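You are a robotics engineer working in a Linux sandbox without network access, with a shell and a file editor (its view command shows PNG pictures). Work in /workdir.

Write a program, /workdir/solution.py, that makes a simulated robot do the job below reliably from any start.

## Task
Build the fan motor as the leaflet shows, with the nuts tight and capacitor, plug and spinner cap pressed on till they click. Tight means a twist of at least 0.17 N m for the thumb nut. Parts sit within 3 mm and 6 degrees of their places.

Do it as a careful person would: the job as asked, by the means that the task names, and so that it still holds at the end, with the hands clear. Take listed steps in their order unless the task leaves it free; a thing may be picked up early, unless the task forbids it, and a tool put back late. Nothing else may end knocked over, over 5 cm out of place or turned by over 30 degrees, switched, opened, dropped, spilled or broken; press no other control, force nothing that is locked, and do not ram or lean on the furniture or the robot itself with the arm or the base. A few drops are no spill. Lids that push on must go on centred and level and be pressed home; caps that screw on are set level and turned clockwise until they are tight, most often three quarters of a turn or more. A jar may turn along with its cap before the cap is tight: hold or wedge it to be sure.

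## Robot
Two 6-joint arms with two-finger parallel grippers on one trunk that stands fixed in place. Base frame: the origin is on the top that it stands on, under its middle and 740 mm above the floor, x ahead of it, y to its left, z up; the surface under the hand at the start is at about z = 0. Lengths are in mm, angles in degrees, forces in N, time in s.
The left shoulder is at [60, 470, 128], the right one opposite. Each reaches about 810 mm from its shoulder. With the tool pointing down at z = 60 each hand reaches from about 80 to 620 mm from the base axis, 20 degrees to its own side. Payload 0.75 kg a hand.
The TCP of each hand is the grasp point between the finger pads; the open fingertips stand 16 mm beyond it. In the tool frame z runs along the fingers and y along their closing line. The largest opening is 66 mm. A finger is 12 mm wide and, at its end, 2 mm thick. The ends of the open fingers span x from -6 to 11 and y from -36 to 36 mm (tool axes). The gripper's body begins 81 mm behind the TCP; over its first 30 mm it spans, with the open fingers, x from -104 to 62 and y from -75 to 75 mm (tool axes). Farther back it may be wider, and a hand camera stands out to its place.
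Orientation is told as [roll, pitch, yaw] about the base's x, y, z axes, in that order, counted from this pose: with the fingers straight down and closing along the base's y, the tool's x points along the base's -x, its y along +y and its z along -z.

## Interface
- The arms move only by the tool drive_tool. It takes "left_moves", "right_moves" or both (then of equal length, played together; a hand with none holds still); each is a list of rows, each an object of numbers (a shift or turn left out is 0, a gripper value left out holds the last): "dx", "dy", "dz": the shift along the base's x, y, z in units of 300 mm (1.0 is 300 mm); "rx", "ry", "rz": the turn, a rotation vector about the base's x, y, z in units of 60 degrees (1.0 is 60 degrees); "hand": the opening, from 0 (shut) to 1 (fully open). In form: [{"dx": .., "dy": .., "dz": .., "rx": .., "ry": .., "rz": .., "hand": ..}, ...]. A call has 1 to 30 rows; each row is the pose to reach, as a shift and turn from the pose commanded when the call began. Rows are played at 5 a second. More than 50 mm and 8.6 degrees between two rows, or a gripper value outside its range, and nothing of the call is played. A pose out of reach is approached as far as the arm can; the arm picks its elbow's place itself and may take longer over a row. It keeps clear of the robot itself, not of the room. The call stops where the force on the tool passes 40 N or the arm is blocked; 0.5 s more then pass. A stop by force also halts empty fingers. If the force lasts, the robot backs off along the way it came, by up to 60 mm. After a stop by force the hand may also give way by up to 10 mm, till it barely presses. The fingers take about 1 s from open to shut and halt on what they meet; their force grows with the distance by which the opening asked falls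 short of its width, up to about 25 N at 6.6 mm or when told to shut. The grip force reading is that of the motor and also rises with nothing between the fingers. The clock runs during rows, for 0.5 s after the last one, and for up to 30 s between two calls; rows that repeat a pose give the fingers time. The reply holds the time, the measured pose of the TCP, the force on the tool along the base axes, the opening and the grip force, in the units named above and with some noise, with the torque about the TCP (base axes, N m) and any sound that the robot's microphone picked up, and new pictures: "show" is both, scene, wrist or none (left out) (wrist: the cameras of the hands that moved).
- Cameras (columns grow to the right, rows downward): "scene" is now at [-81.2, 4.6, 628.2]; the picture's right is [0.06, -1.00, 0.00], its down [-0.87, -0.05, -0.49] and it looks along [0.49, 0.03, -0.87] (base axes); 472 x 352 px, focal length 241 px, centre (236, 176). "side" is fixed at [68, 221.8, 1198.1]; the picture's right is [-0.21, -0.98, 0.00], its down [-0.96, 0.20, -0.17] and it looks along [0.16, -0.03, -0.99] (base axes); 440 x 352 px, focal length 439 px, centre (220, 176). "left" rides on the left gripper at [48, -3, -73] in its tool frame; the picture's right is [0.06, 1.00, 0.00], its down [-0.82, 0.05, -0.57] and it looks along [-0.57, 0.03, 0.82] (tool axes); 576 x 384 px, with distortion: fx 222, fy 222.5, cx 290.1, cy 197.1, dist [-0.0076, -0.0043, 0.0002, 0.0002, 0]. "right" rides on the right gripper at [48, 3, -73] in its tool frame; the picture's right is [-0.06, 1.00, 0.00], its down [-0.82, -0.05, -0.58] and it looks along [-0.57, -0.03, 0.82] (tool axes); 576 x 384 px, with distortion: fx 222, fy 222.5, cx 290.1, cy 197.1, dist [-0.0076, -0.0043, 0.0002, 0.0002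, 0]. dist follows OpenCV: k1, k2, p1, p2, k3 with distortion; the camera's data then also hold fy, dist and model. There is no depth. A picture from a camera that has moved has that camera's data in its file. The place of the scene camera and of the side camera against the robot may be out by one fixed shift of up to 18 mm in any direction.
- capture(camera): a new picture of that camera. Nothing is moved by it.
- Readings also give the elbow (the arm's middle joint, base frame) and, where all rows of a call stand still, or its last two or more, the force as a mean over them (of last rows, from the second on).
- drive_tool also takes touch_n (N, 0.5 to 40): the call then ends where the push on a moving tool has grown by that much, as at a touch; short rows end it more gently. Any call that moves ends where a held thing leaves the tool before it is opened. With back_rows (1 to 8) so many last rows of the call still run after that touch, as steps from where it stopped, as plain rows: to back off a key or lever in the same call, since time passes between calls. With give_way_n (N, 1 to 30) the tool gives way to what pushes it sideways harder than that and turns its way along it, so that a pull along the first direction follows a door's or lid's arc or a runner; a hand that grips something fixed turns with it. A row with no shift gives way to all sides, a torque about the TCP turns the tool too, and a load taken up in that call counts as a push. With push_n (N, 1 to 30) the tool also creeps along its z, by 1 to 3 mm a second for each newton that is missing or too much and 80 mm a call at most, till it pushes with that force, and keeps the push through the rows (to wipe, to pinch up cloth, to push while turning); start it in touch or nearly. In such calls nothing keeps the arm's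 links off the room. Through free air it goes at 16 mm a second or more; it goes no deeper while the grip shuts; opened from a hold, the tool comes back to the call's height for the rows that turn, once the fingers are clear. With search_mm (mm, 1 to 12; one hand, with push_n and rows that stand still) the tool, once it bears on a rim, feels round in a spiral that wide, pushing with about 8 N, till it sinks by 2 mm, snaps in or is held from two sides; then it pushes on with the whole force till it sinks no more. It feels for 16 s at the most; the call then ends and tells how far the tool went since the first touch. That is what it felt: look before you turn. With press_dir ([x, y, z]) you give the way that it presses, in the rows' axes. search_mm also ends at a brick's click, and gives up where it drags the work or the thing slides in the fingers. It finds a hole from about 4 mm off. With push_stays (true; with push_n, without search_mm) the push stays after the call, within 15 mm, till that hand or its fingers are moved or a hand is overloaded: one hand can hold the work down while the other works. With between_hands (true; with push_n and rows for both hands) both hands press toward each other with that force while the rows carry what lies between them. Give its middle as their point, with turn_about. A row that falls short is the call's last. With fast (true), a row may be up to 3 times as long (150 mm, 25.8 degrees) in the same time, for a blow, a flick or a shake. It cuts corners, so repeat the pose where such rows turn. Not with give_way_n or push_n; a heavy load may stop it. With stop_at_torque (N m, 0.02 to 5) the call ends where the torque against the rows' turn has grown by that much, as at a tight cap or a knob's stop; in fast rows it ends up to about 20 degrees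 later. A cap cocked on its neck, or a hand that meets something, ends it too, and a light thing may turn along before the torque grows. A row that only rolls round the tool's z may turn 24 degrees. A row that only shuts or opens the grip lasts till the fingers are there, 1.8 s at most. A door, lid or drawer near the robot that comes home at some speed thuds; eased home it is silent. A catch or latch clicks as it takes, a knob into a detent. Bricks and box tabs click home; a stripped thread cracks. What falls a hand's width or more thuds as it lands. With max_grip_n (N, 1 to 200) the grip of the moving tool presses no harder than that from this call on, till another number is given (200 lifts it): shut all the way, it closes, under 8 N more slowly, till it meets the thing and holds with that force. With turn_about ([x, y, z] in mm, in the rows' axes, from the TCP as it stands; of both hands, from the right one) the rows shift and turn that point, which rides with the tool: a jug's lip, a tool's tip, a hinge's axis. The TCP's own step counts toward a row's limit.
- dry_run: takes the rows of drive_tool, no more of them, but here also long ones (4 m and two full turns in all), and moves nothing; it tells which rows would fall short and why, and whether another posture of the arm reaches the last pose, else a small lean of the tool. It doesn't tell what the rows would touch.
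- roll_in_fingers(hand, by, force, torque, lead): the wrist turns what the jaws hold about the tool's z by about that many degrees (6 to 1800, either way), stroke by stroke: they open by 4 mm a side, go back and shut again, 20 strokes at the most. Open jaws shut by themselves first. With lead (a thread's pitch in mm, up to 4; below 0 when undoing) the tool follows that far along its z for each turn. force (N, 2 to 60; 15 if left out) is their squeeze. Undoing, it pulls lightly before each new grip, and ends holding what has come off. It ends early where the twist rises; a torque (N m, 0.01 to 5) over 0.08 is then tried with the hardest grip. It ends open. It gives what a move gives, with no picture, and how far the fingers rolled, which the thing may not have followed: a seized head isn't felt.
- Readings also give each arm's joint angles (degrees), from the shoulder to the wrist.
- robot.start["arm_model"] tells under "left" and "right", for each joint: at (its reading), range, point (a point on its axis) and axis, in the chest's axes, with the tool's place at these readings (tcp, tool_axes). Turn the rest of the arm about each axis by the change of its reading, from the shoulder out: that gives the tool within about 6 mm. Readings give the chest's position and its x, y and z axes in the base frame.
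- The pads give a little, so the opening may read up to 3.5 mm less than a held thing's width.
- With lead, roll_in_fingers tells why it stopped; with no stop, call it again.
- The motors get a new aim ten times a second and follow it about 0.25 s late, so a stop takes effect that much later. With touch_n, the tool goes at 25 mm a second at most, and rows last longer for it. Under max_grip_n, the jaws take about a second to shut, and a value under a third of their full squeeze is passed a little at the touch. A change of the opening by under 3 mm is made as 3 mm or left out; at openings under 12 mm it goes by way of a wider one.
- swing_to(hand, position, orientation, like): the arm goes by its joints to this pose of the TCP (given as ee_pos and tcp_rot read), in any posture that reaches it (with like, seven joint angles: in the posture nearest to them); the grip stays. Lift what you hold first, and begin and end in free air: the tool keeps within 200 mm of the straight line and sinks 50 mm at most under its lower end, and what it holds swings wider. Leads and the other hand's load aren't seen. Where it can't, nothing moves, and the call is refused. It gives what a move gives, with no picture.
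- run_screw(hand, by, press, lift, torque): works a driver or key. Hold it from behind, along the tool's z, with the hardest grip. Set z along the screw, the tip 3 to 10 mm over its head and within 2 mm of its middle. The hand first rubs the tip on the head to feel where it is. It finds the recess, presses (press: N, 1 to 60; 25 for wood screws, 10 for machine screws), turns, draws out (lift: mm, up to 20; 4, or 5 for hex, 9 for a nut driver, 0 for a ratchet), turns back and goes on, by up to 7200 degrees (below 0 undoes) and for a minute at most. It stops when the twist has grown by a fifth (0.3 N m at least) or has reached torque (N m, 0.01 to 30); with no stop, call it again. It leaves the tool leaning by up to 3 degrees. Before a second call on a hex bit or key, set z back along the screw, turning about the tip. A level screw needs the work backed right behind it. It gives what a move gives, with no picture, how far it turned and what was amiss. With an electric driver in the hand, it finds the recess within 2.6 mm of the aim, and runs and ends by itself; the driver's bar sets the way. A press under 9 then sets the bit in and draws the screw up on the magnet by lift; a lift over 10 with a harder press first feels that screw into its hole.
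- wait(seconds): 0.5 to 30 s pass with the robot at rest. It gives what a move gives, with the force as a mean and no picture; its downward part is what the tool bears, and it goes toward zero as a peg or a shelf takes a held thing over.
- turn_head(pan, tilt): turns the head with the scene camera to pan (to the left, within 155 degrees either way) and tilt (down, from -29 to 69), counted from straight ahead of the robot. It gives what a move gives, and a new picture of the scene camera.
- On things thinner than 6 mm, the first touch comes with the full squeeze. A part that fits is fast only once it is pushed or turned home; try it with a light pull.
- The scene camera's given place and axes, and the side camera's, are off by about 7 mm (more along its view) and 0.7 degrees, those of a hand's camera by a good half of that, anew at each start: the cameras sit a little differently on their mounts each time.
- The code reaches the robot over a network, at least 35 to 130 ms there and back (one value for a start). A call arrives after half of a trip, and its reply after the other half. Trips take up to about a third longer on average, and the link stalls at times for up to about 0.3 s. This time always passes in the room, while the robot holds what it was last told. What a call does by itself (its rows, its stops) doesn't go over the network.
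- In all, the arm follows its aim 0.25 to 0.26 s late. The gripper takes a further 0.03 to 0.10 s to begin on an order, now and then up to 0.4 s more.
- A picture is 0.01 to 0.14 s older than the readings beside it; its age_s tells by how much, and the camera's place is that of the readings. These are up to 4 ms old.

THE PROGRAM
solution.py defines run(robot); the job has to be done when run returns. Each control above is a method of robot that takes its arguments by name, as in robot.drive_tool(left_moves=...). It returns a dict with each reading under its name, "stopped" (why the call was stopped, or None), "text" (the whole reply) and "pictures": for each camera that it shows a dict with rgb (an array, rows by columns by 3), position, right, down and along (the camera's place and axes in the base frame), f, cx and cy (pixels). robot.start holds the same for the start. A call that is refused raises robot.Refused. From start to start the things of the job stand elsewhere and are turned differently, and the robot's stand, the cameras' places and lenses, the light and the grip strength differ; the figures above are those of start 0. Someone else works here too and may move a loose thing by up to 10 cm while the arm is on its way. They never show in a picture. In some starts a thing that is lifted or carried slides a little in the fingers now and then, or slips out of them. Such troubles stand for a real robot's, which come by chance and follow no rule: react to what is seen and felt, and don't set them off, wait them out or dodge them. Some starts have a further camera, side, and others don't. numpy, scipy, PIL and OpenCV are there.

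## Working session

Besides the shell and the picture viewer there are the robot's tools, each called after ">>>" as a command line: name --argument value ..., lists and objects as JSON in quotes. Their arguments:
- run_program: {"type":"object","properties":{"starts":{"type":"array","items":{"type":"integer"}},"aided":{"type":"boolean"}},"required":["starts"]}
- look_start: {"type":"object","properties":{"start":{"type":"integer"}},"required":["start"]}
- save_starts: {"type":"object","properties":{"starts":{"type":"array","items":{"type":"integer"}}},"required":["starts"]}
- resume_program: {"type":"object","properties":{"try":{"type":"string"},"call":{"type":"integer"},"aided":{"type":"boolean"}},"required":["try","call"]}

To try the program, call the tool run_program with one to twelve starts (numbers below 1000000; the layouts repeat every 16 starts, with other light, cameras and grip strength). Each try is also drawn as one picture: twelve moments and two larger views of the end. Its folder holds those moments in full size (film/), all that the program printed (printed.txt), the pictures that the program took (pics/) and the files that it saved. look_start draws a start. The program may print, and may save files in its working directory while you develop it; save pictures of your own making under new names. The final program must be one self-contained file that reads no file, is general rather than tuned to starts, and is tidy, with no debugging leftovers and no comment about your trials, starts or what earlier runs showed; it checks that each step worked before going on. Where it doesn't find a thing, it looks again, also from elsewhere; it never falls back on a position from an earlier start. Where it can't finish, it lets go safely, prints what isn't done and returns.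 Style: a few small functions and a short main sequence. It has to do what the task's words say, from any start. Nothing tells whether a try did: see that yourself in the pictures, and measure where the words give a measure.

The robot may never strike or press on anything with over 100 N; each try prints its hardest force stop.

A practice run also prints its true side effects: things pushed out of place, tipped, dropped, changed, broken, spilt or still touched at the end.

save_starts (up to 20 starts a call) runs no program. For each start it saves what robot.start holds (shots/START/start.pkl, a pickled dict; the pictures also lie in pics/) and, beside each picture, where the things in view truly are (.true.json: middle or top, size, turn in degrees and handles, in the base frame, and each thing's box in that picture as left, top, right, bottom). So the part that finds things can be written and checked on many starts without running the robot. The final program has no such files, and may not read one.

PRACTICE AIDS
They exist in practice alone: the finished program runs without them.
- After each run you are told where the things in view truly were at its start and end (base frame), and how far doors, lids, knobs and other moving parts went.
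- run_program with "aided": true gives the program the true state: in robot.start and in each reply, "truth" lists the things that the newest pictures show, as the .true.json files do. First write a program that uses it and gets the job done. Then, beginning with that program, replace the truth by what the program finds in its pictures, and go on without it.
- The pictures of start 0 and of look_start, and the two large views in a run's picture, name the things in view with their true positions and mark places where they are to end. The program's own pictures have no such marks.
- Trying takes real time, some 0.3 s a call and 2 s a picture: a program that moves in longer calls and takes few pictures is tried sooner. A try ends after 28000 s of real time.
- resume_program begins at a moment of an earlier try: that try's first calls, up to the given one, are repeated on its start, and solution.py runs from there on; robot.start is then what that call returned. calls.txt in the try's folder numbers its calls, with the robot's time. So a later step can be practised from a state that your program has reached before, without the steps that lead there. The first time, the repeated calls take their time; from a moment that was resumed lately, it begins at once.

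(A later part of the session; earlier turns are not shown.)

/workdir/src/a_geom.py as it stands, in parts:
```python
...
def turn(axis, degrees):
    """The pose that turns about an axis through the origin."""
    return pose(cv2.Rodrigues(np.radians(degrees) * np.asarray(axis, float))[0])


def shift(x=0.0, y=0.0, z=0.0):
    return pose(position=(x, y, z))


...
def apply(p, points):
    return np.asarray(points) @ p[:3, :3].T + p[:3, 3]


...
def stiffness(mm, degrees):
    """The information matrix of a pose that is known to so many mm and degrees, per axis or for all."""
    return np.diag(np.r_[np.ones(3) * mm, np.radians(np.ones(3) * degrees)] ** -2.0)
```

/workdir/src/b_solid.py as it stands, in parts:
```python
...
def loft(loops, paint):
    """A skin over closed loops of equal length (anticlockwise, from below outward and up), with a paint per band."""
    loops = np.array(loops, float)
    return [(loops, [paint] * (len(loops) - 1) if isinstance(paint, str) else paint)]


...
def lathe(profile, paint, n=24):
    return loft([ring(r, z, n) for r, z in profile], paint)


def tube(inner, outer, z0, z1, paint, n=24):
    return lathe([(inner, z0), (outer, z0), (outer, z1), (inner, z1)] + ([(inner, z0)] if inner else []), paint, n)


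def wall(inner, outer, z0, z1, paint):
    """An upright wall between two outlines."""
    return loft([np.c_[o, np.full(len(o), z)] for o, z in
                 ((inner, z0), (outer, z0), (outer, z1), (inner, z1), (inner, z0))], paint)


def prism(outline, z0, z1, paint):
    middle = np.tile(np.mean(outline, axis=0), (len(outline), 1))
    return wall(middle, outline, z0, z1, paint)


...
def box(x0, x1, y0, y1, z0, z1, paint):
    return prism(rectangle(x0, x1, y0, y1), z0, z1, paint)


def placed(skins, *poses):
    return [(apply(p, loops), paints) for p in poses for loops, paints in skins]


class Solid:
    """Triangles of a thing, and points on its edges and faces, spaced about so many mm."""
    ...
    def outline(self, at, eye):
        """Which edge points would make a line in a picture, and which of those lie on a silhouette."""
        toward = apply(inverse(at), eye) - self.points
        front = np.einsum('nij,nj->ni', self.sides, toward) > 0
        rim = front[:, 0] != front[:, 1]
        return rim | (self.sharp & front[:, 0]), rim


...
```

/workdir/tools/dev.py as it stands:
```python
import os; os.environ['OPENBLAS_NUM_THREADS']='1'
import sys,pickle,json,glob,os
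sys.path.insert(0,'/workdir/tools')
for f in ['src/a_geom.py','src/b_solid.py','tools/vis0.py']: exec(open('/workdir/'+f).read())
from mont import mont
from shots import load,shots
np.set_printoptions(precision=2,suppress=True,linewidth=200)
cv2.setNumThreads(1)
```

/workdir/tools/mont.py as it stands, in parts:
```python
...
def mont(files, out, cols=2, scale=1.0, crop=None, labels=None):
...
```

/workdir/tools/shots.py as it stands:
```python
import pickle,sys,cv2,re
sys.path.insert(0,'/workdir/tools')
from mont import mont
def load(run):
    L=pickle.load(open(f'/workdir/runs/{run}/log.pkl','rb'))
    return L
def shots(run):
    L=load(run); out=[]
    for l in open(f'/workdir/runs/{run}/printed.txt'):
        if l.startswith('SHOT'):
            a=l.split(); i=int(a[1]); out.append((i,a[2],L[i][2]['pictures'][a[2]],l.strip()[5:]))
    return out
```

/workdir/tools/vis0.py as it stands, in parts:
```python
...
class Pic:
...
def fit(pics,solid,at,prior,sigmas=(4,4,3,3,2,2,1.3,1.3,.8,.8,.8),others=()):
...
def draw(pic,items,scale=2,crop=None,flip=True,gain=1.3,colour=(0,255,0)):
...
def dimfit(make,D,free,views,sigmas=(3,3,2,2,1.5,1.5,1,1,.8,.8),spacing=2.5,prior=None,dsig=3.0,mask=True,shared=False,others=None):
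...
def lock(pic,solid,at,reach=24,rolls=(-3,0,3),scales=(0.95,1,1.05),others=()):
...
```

View /workdir/view/a.png

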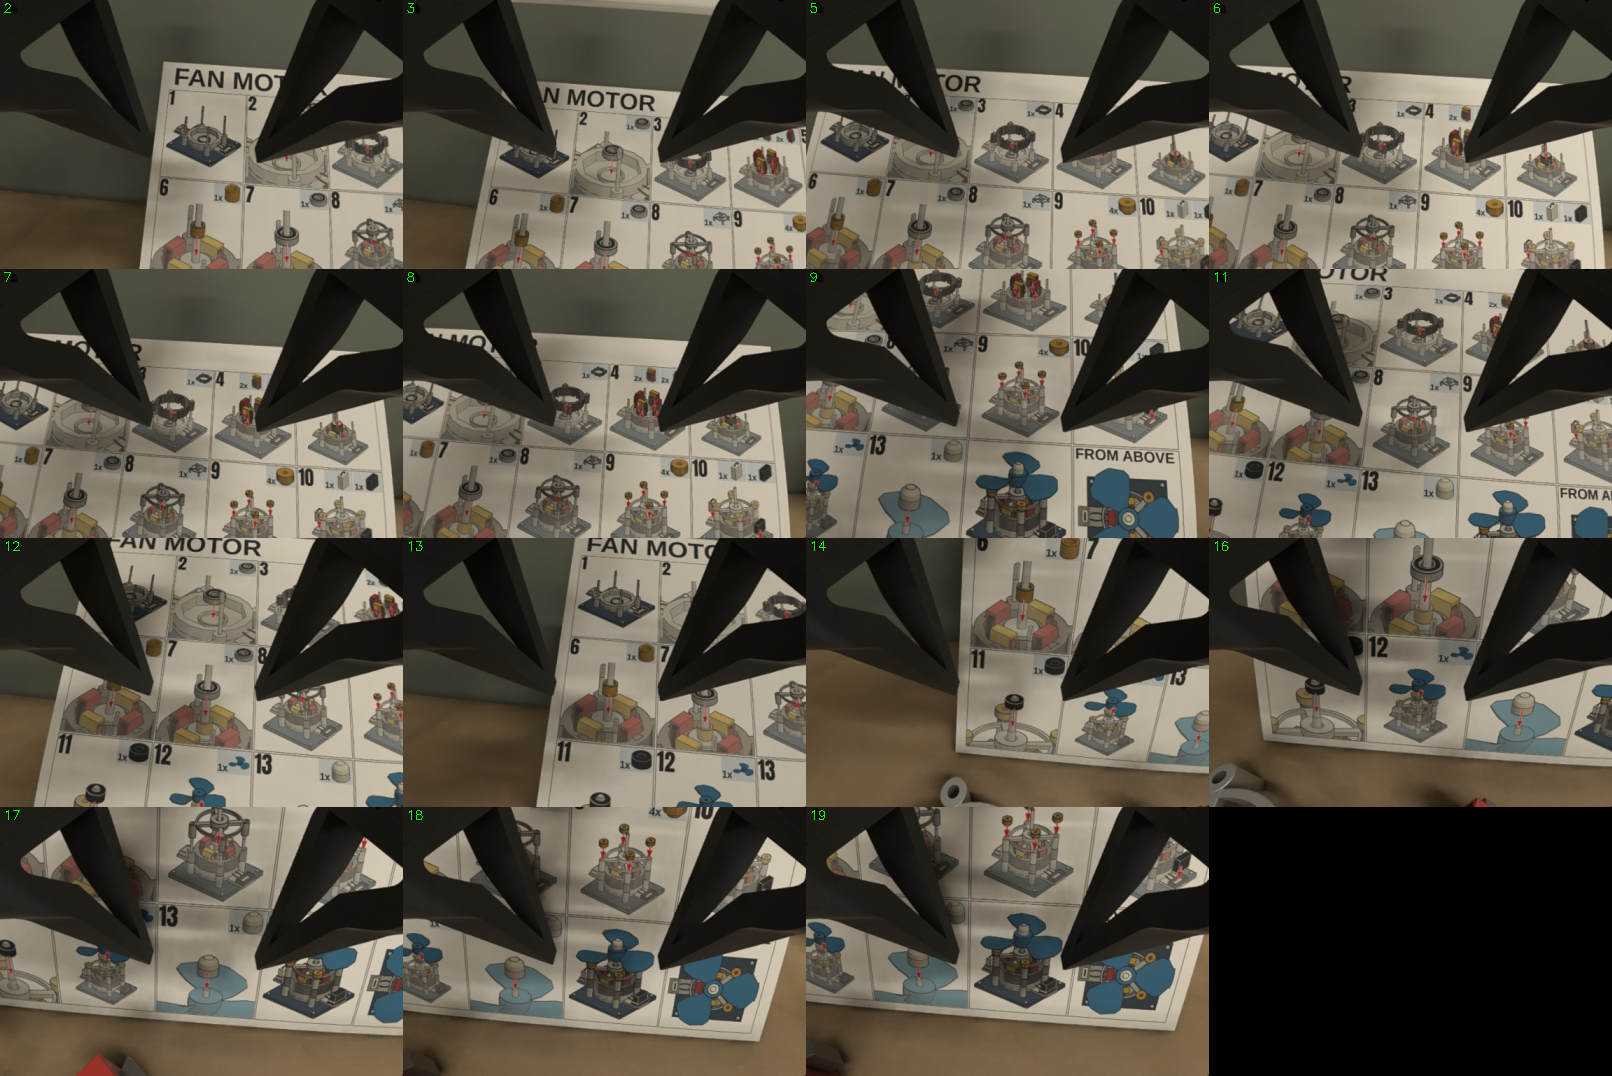

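```bash
cd /workdir && python3 - <<'E'
import json,glob
T={}
for f in sorted(glob.glob('shots/0/pics/*.true.json')):
    for t in json.load(open(f))['things']: T[(t['name'],tuple(t['centre']))]=t
for t in T.values(): print(t['name'],t['centre'],t['size'],t['yaw'])
E
cat > tools/m_parts.py <<'E'
from dev import *
QUART=[turn(Z,a) for a in (0,90,180,270)]
def around(outline,n=4): return np.concatenate([apply(turn(Z,360*k/n),np.c_[outline,0*outline[:,0]])[:,:2] for k in range(n)])
def yoke(d):
    a=d['ap']; t=a*np.tan(np.pi/8)
    half=[(a+d['sd'],0),(a+d['sd'],d['sw']),(a,d['sn']),(a,(d['sn']+t)/2),(a,t)]+[((a*(1-f)+t*f),(t*(1-f)+a*f)) for f in (1/6,2/6)]
    q=np.array(half+[((a+t)/2,(a+t)/2)]+[(y,x) for x,y in half[:0:-1]])
    inner=around(q); n=len(inner); ang=2*np.pi*np.arange(n)/n
    outer=np.c_[np.cos(ang),np.sin(ang)]*d['R']
    return wall(inner,outer,0,d['h'],'iron')+placed(placed(tube(d['li'],d['lo'],0,d['h'],'iron',20),shift(d['p'],d['p'])),*QUART)
YOKE=dict(ap=40,sd=7,sw=7,sn=4.8,R=51,h=26,li=3.6,lo=8.5,p=41.72)
def shield(d):
    s=lathe([(d['bi'],d['pz']),(d['pi'],d['pz']),(d['pi'],d['h0']),(d['ho'],d['h0']),(d['ho'],d['h']),(d['bi'],d['h']),(d['bi'],d['pz'])],'grey',32)
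    s+=tube(d['ri'],d['ro'],d['r0'],d['r1'],'grey',48)
    arm=box(d['ho']-0.5,59-d['lo']+0.5,-d['w'],d['w'],d['s0'],d['s1'],'grey')+placed(tube(d['li'],d['lo'],0,d['l1'],'grey',20),shift(d['p']))
    return s+placed(arm,*[turn(Z,45+a) for a in (0,90,180,270)])
SHIELD=dict(bi=7,pz=34,pi=15.4,h0=23,ho=18.5,h=39,ri=49,ro=53,r0=27,r1=31,lo=7.5,li=3.6,w=5,s0=27,s1=32,l1=32,p=59)
def pole(d,paint='yellow'):
    w,t,h=d['w'],d['t'],d['h']
    s=box(-t,-t+d['f'],-w,w,0,h-d['c'],paint)+box(t-d['f'],t,-w,w,0,h-d['c'],paint)+box(-t,t,-w,w,h-d['c'],h,paint)
    s+=box(-t+d['f'],t-d['f'],-d['cw'],d['cw'],d['c0'],d['c1'],'copper')
    s+=prism(np.array([(t,-d['dn']),(d['dx'],-d['dw']),(d['dx'],d['dw']),(t,d['dn'])]),d['z0'],d['z1'],'iron')
    a=np.linspace(-1,1,7)*np.radians(d['sa']); arc=lambda r:np.c_[np.cos(a)*r-d['sc'],np.sin(a)*r]
    o=np.r_[arc(d['so']),arc(d['si'])[::-1]]; m=arc((d['so']+d['si'])/2); m=np.r_[m,m[::-1]]
    return s+wall(m,o,d['y0'],d['y1'],'iron')
POLE=dict(w=14,t=6,h=51,f=1,c=3,cw=12.5,c0=2,c1=46,dn=4.4,dw=6.5,dx=13,z0=12,z1=38,y0=12,y1=38,sa=33,sc=33,si=22,so=25.5)
def nut(d): return lathe([(d['i'],0),(d['b'],0),(d['b'],d['z']),(d['o'],d['z']),(d['o'],d['h']),(d['i'],d['h']),(d['i'],0)],'brass')
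NUT=dict(i=3,b=7,z=5,o=11.5,h=15)
def bearing(d): return lathe([(d['i'],0),(d['a'],0),(d['b'],0),(d['o'],0),(d['o'],d['h']),(d['b'],d['h']),(d['a'],d['h']),(d['i'],d['h']),(d['i'],0)],['steel','seal','steel','steel','steel','seal','steel','steel'],32)
BEARING=dict(i=5,a=7.5,b=12.5,o=15,h=9)
def sleeve(d,paint='brass'): return tube(d['i'],d['o'],0,d['h'],paint)
SPACER=dict(i=5.3,o=9,h=14); COLLAR=dict(i=4.3,o=11,h=10)
def capacitor(d): return box(-d['x'],d['x'],-d['y'],d['y'],0,d['h'],'black')
CAPACITOR=dict(x=19,y=8,h=30)
def plug(d):
    a=np.linspace(0,np.pi,7); L=[]
    for t in a:
        c=np.array([np.cos(t)*d['lx'],0,d['h']+np.sin(t)*d['lz']]); u=np.array([np.cos(t),0,np.sin(t)])
        L.append([c+d['lr']*(np.cos(b)*u+np.sin(b)*Y) for b in np.arange(10)*np.pi/5])
    return box(-d['x'],d['x'],-d['y'],d['y'],0,d['h'],'white')+loft(L,'blue')
PLUG=dict(x=12,y=6,h=28,lx=7,lz=7,lr=1.2)
def cap(d): return lathe([(0,0),(d['o'],0),(d['o'],d['z1']),(d['r2'],d['z2']),(d['r3'],d['h']),(0,d['h'])],'white')
CAP=dict(o=13,z1=12,r2=11.5,z2=18,r3=7,h=23)
def rotor(d): return lathe([(0,0),(d['s0'],0),(d['s0'],d['z0']),(d['R'],d['z0']),(d['R'],d['za']),(d['R'],d['zb']),(d['R'],d['z1']),(d['s1'],d['z1']),(d['s1'],d['z2']),(d['s2'],d['z2']),(d['s2'],d['h']),(0,d['h'])],['steel']*4+['iron']+['steel']*6)
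ROTOR=dict(s0=4.8,z0=20,R=21,za=23,zb=49,z1=52,s1=4.8,z2=100,s2=4,h=142)
S=shots('003_start0')
def views(ks,sol,ats,reach=22,fitit=True):
    V=[]
    for k in ks:
        p=Pic(S[k][2]); best=None
        for at in (ats if isinstance(ats,list) else [ats]):
            sc,a=lock(p,sol,at,reach,rolls=(-4,0,4)); r=fit([p],sol,a,stiffness(6,1.5),sigmas=(2.5,2,2,1.5,1.5,1,1,1))
            if best is None or r[2]>best[2]: best=r
        V.append([p,best[0]])
    return V
def show(make,D,V,crop,scale=3,out='view/a.png'):
    sol=Solid(make(D),2); return [draw(p,[(sol,a)],scale,crop=crop) for p,a in V]
E
cat > tools/f1.py <<'E'
from m_parts import *
V=views(range(10,15),Solid(yoke(YOKE)),shift(187,283)@turn(Z,146))
D=dimfit(yoke,YOKE,['ap','sd','sw','sn','R','h','li','lo'],V,prior=stiffness(10,2)); ims=show(yoke,D,V[1:4],220,2.5)
V=views(range(15,20),Solid(shield(SHIELD)),[shift(401,283)@turn(Z,a) for a in range(0,90,6)])
D=dimfit(shield,SHIELD,['bi','pz','h0','ho','ri','ro','r0','r1','lo','li','w','s0','s1','l1'],V,prior=stiffness(10,2)); ims+=show(shield,D,V[1:4],220,2.5)
mont(ims,'view/a.png',3)
E
time python3 tools/f1.py
```

```text
motor bearing [335.0, -163.0, 17.0] [30.0, 30.0, 9.0] -141.0
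stator yoke [187.0, 283.0, 13.0] [104.0, 104.0, 26.0] 146.0
red wound pole [444.0, 149.0, 26.0] [28.0, 28.0, 51.0] -32.0
yellow wound pole [318.0, -324.0, 26.0] [28.0, 28.0, 51.0] -176.0
red wound pole [172.0, -84.0, 26.0] [28.0, 28.0, 51.0] -23.0
yellow wound pole [159.0, 16.0, 26.0] [28.0, 28.0, 51.0] 40.0
rotor [487.0, -215.0, 71.0] [42.0, 42.0, 142.0] 118.0
brass spacer [252.0, 72.0, 17.0] [18.0, 18.0, 14.0] 73.0
motor bearing [415.0, 72.0, 5.0] [30.0, 30.0, 9.0] 11.0
front end shield [401.0, 283.0, 19.0] [105.0, 105.0, 39.0] 63.0
drive collar [480.0, -298.0, 5.0] [22.0, 22.0, 10.0] -21.0
fan impeller [407.0, 558.0, 13.0] [175.0, 187.0, 26.0] 11.0
thumb nut [171.0, 77.0, 8.0] [23.0, 23.0, 15.0] 36.0
thumb nut [249.0, 137.0, 18.0] [23.0, 23.0, 15.0] 157.0
thumb nut [138.0, 135.0, 8.0] [23.0, 23.0, 15.0] -25.0
thumb nut [203.0, 134.0, 8.0] [23.0, 23.0, 15.0] 96.0
ap=39.94, sd=6.97, sw=7.38, sn=4.38, R=52.07, h=25.97, li=3.36, lo=8.20
w,rms [[0.55, 0.59, 0.6, 0.63, 0.62], [0.28, 0.29, 0.3, 0.27, 0.3]]
bi=7.81, pz=30.85(?0.3), h0=22.33(?0.2), ho=19.84, ri=47.86, ro=52.22, r0=25.30, r1=30.66, lo=7.77, li=3.36, w=4.71, s0=25.65, s1=30.70, l1=31.14
w,rms [[0.77, 0.78, 0.59, 0.72, 0.76], [0.29, 0.33, 0.43, 0.37, 0.32]]
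real	0m14.622s
user	0m13.928s
sys	0m0.672s
```

View /workdir/view/a.png

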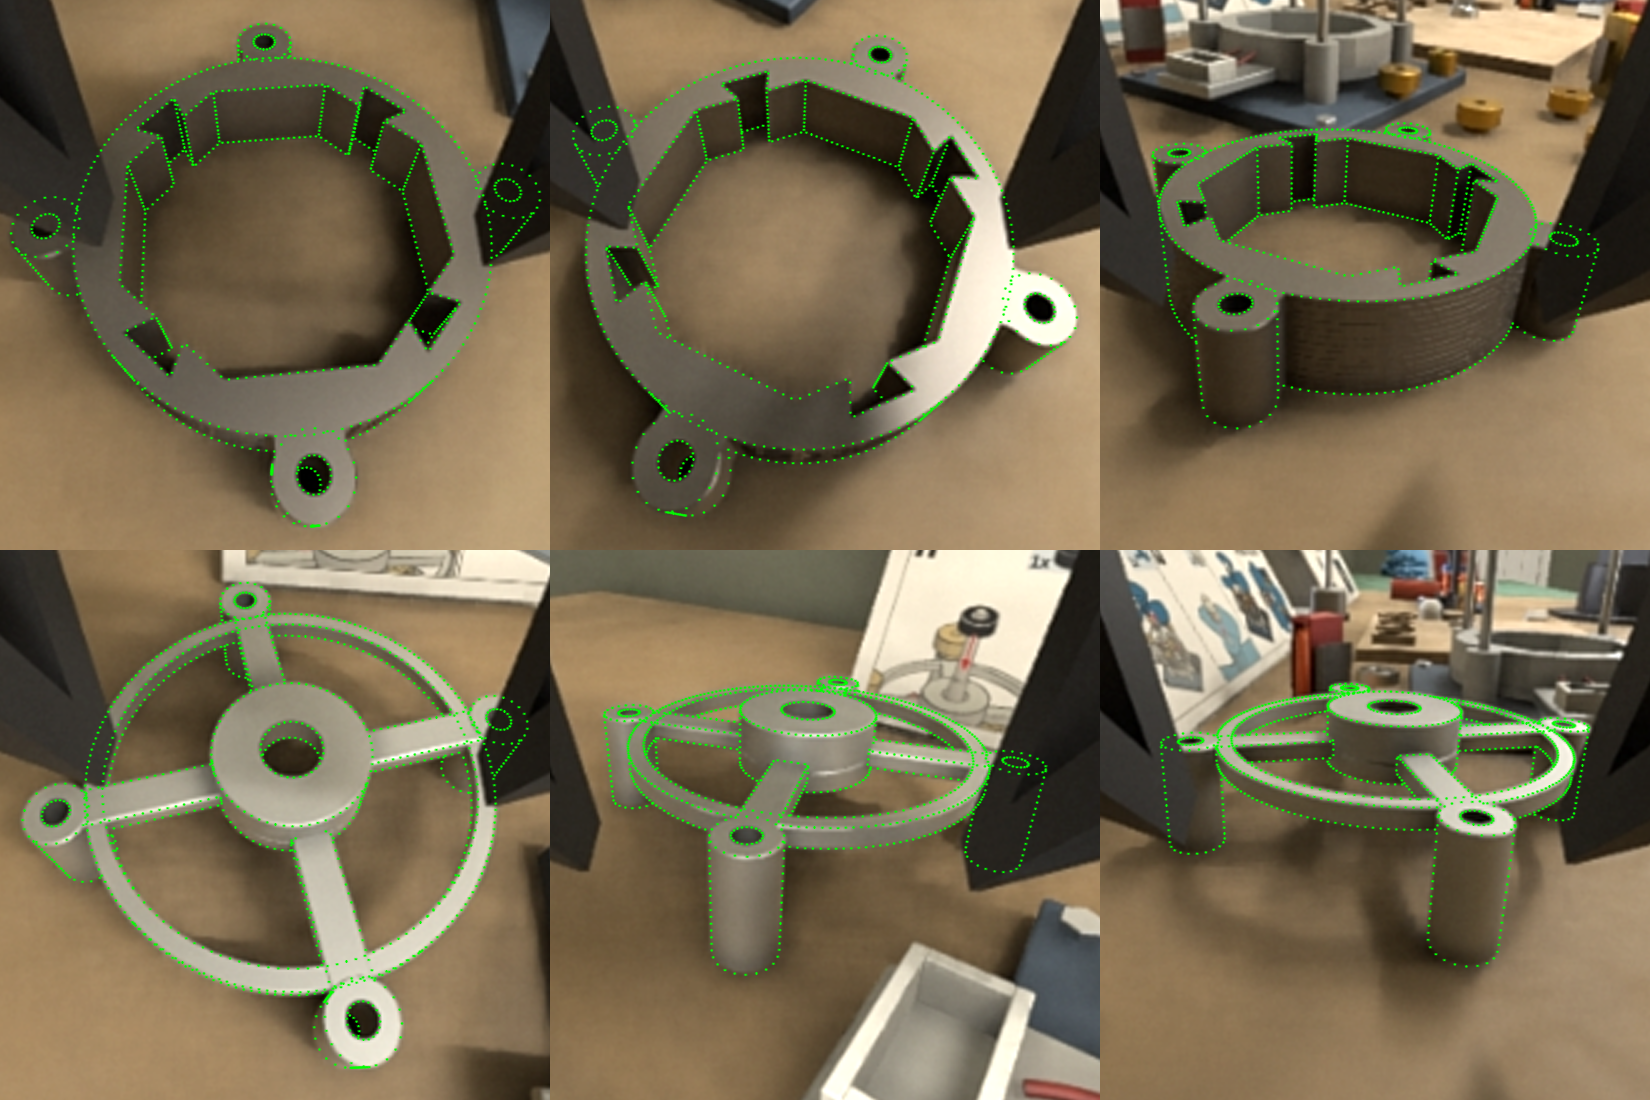

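```bash
cd /workdir && cat > tools/f2.py <<'E'
from m_parts import *
def centre(p,z,uv):
    q=p.onz(575-uv[0],383-uv[1],z); return q
def px(k,u,v,w=210): return (288-w//2+u/2,215-w//2+v/2)
def at_px(k,u,v,z): return Pic(S[k][2]).onz(575-px(k,u,v)[0],383-px(k,u,v)[1],z)
ims=[]
# poles
sol=Solid(pole(POLE)); V=[]
for k,(u,v) in {28:(200,330),29:(225,335),30:(165,315),31:(260,290),32:(210,290)}.items():
    c=at_px(k,u,v,28); V+=views([k],sol,[shift(c[0],c[1],14)@turn(Z,a)@turn(X,s)@shift(z=-25.5) for a in (30,40,50,210,220,230) for s in (90,-90)],10)
for k,(u,v) in {34:(210,175),35:(205,172),37:(200,0),39:(190,20)}.items():
    c=at_px(k,u,v,51); V+=views([k],sol,[shift(c[0],c[1],0)@turn(Z,a) for a in (-23,157)],12)
for k,(u,v) in {45:(230,120)}.items():
    c=at_px(k,u,v,51); V+=views([k],sol,[shift(c[0],c[1],0)@turn(Z,a) for a in (-176,4)],12)
D=dimfit(pole,POLE,['w','t','f','c','cw','c0','c1','dn','dw','dx','z0','z1','y0','y1','sa','sc','so'],V,prior=stiffness(10,2),spacing=1.5,sigmas=(2,2,2,1.5,1.5,1,1,.8,.8,.8)); ims=show(pole,D,V,110,3.8)
mont(ims,'view/a.png',4)
pickle.dump((D,[a for p,a in V]),open('view/pole.pkl','wb'))
E
time python3 tools/f2.py
```

```text
w=13.62, t=6.37, f=1.19, c=0.55, cw=13.69, c0=0.48, c1=48.13, dn=4.28(?0.3), dw=6.31, dx=13.50, z0=11.72, z1=37.51, y0=11.81, y1=38.62, sa=33.64(?0.2), sc=32.55, so=25.29
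w,rms [[0.55, 0.66, 0.59, 0.6, 0.58, 0.53, 0.61, 0.5, 0.57, 0.74], [0.33, 0.41, 0.48, 0.43, 0.6, 0.59, 0.53, 0.52, 0.54, 0.46]]
real	0m8.651s
user	0m8.293s
sys	0m0.316s
```

View /workdir/view/a.png

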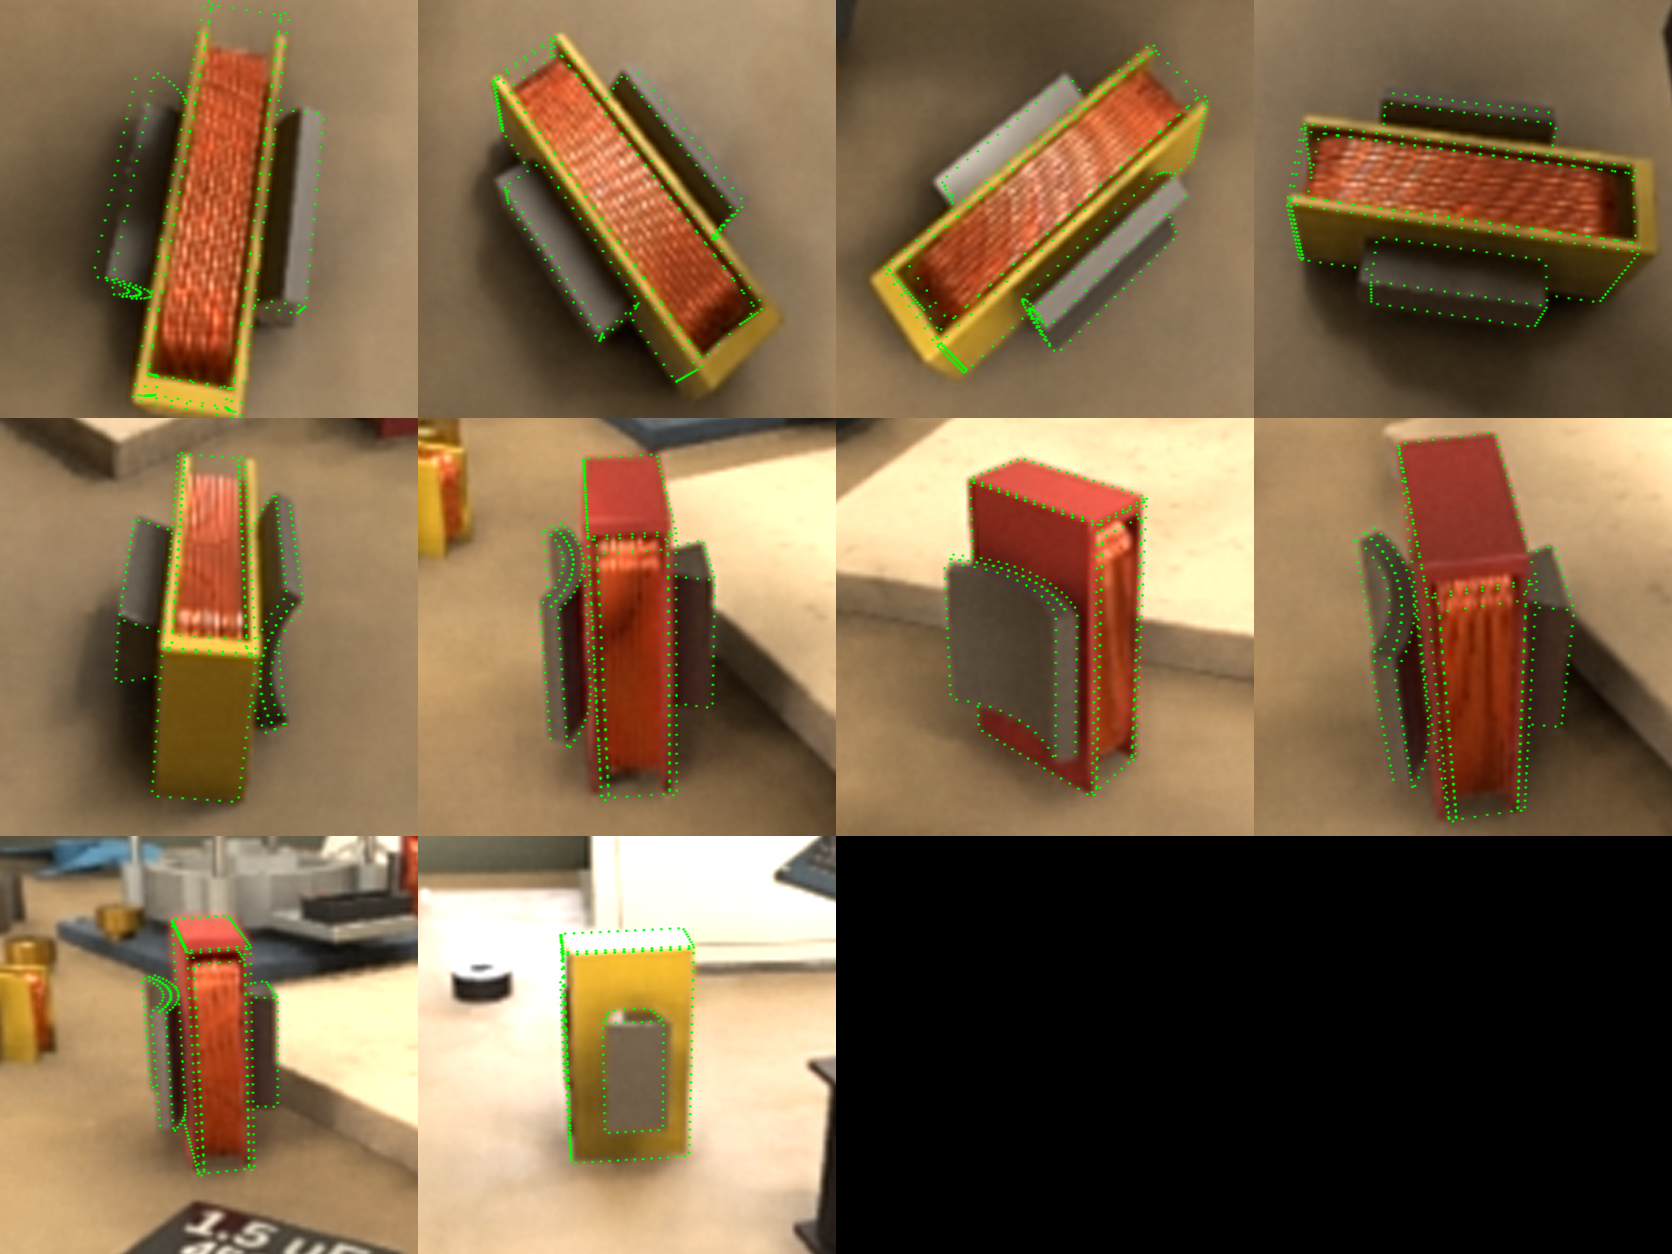

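```bash
cd /workdir && python3 - <<'E'
import sys; sys.path.insert(0,'tools')
from dev import *
ss=[0,1,2]+list(range(4,16))
ims=[cv2.imread(f'shots/{s}/pics/000_right.png')[::-1,::-1][110:] for s in ss]
mont(ims,'view/a.png',3,1.0,labels=[str(k) for k in ss])
E
```

```text
(no output)
```

View /workdir/view/a.png

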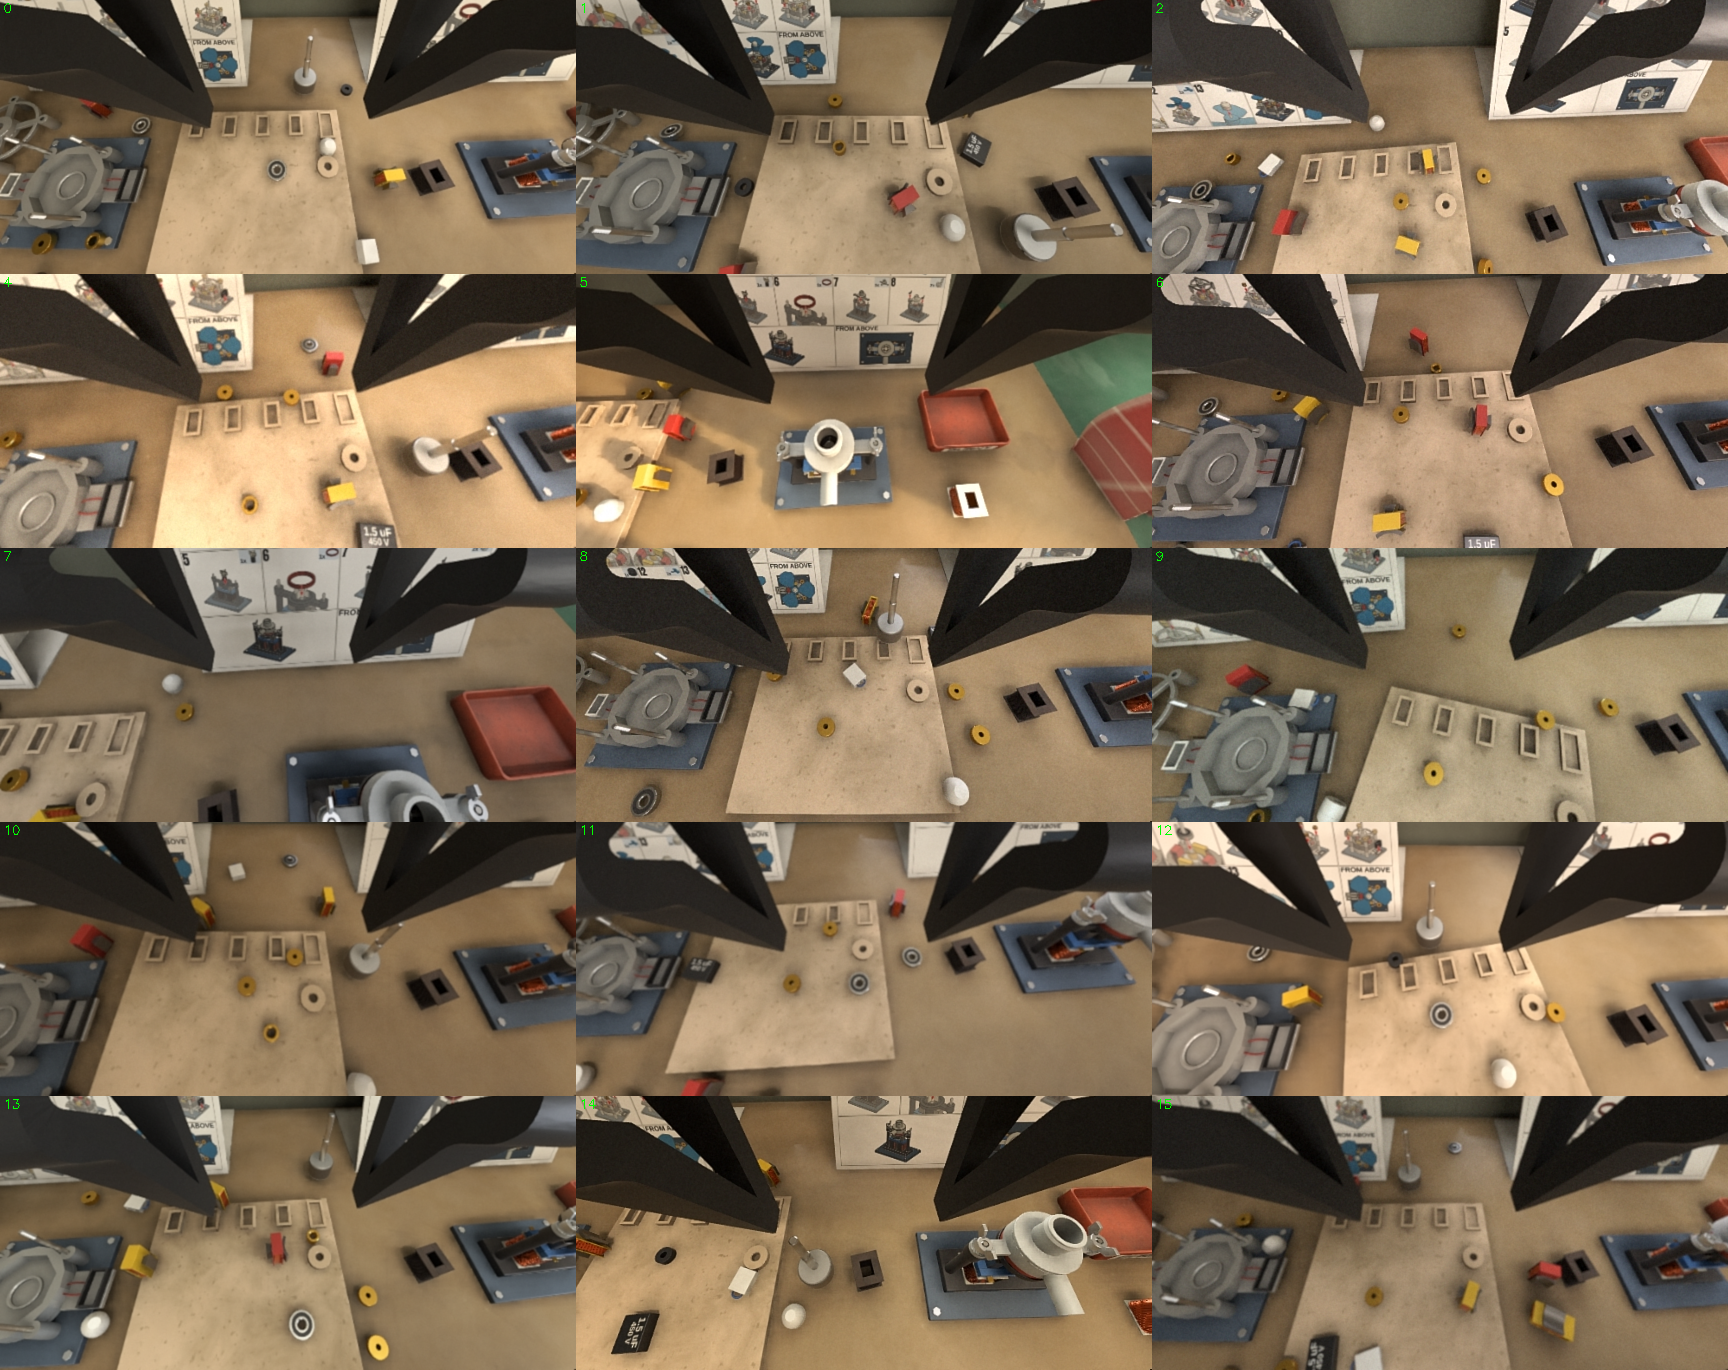

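```bash
cd /workdir && cat >> tools/m_parts.py <<'E'
def px(k,u,v,w=210): return (288-w//2+u/2,215-w//2+v/2)
def at_px(k,u,v,z): return Pic(S[k][2]).onz(575-px(k,u,v)[0],383-px(k,u,v)[1],z)
E
cat > tools/f3.py <<'E'
from m_parts import *
ims=[]; OUT={}
def job(name,make,D0,free,spots,ats,crop=110,reach=8,prior=stiffness(10,1.5)):
    sol=Solid(make(D0),1.5); V=[]
    for k,u,v,z in spots:
        c=at_px(k,u,v,z); V+=views([k],sol,ats(c),reach)
    print(name); D=dimfit(make,D0,free,V,prior=prior,spacing=1.5,sigmas=(2.5,2,2,1.5,1.5,1,1,.8,.8,.8)); ims.extend(show(make,D,V,crop,300/crop))
    OUT[name]=(D,[(s[0],a) for s,(p,a) in zip(spots,V)])
up=lambda h:(lambda c:[shift(c[0],c[1],c[2]-h)])
job('nut',nut,NUT,['i','b','z','h'],[(25,190,345,15),(26,207,205,15),(26,100,345,15),(33,58,28,15)],up(15),70)
job('bearing',bearing,BEARING,['i','a','b','h'],[(49,222,365,21),(50,203,207,21)],up(9),90)
job('collar',lambda d:sleeve(d,'black'),COLLAR,['i','h'],[(51,217,370,10),(52,198,207,10),(47,337,60,10)],up(10),70)
job('spacer',sleeve,SPACER,['i','h'],[(30,65,42,24),(26,100,118,24)],up(14),50)
job('cap',cap,CAP,['o','z1','r2','z2','r3','h'],[(47,212,375,35),(48,197,205,35),(44,338,52,35),(46,295,150,35)],up(23),80)
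job('capacitor',capacitor,CAPACITOR,['y','h'],[(36,220,355,16),(37,225,360,16),(38,225,370,16),(39,210,205,16)],lambda c:[shift(c[0],c[1],8)@turn(Z,a)@turn(X,90)@shift(z=-15) for a in range(0,180,10)],140)
job('plug',plug,PLUG,['x','y','h','lx','lz','lr'],[(40,205,385,18),(41,205,360,18),(42,222,355,18),(43,193,212,18)],lambda c:[shift(c[0],c[1],12)@turn(Z,a)@turn(X,t)@shift(z=-14) for a in (-8,0,8) for t in (105,115,125)],130,prior=stiffness(10,8))
mont(ims,'view/a.png',6); pickle.dump(OUT,open('view/small.pkl','wb'))
E
time python3 tools/f3.py
```

```text
nut
i=3.22, b=5.93(?0.6), z=4.38(?0.5), h=14.17(?0.5)
w,rms [[0.71, 0.87, 0.7, 0.76], [0.4, 0.3, 0.42, 0.37]]
bearing
i=5.92, a=8.12, b=12.56, h=9.88(?0.2)
w,rms [[0.77, 0.7], [0.41, 0.4]]
collar
i=4.32, h=9.92(?0.2)
w,rms [[0.75, 0.85, 0.9], [0.35, 0.25, 0.24]]
spacer
i=5.08(?0.2), h=12.97(?0.3)
w,rms [[0.74, 0.7], [0.39, 0.41]]
cap
o=13.11(?0.3), z1=11.89(?0.6), r2=11.67(?0.3), z2=17.89(?0.5), r3=6.22(?0.2), h=23.11(?0.5)
w,rms [[0.82, 0.61, 0.78, 0.72], [0.22, 0.24, 0.25, 0.3]]
capacitor
y=7.63, h=29.73
w,rms [[0.9, 0.87, 0.79, 0.77], [0.21, 0.25, 0.23, 0.25]]
plug
x=12.12(?0.3), y=5.71(?0.2), h=27.93(?0.7), lx=7.49(?0.2), lz=6.86(?0.2), lr=0.88
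w,rms [[0.85, 0.83, 0.79, 0.72], [0.34, 0.33, 0.33, 0.4]]
real	0m8.391s
user	0m7.702s
sys	0m0.625s
```

View /workdir/view/a.png

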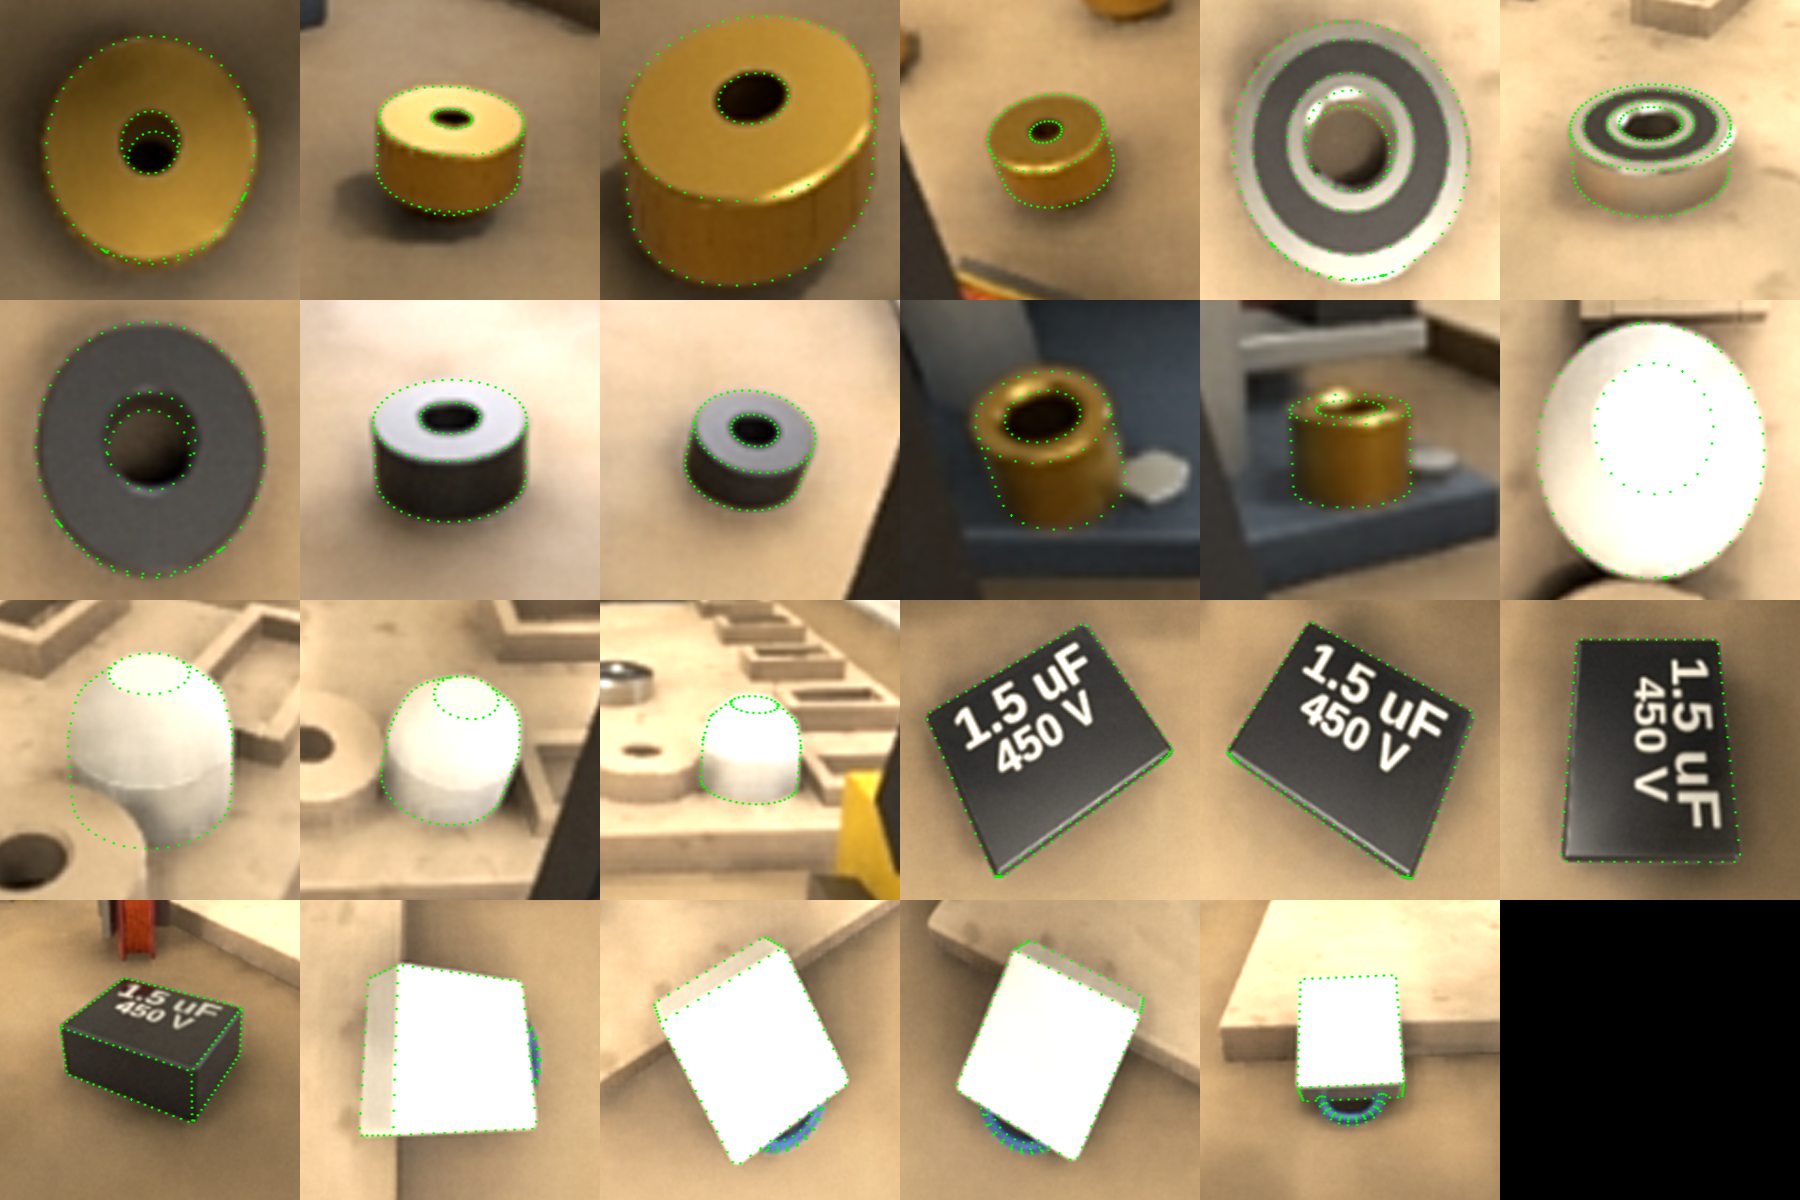

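```bash
cd /workdir && cat > tools/f4.py <<'E'
from m_parts import *
ims=[]
for k in (53,54):
    im=cv2.convertScaleAbs(S[k][2]['rgb'][::-1,::-1,::-1],alpha=1.2); ims.append(cv2.resize(im[70:330,240:340],None,fx=4,fy=4,interpolation=cv2.INTER_CUBIC))
im=cv2.imread('shots/1/pics/000_right.png')[::-1,::-1]; ims.append(cv2.resize(np.rot90(im[300:384,400:570]),None,fx=5,fy=5,interpolation=cv2.INTER_CUBIC))
im=cv2.imread('runs/002_start0/pics/012_left.png')[::-1,::-1]; ims.append(cv2.resize(im[150:384,250:350],None,fx=4,fy=4,interpolation=cv2.INTER_CUBIC))
mont(ims,'view/a.png',4)
mont([cv2.convertScaleAbs(S[k][2]['rgb'][::-1,::-1,::-1],alpha=1.2)[100:,100:476] for k in (20,22,23,24)],'view/b.png',2,2)
E
time python3 tools/f4.py
```

```text
real	0m1.034s
user	0m0.837s
sys	0m0.178s
```

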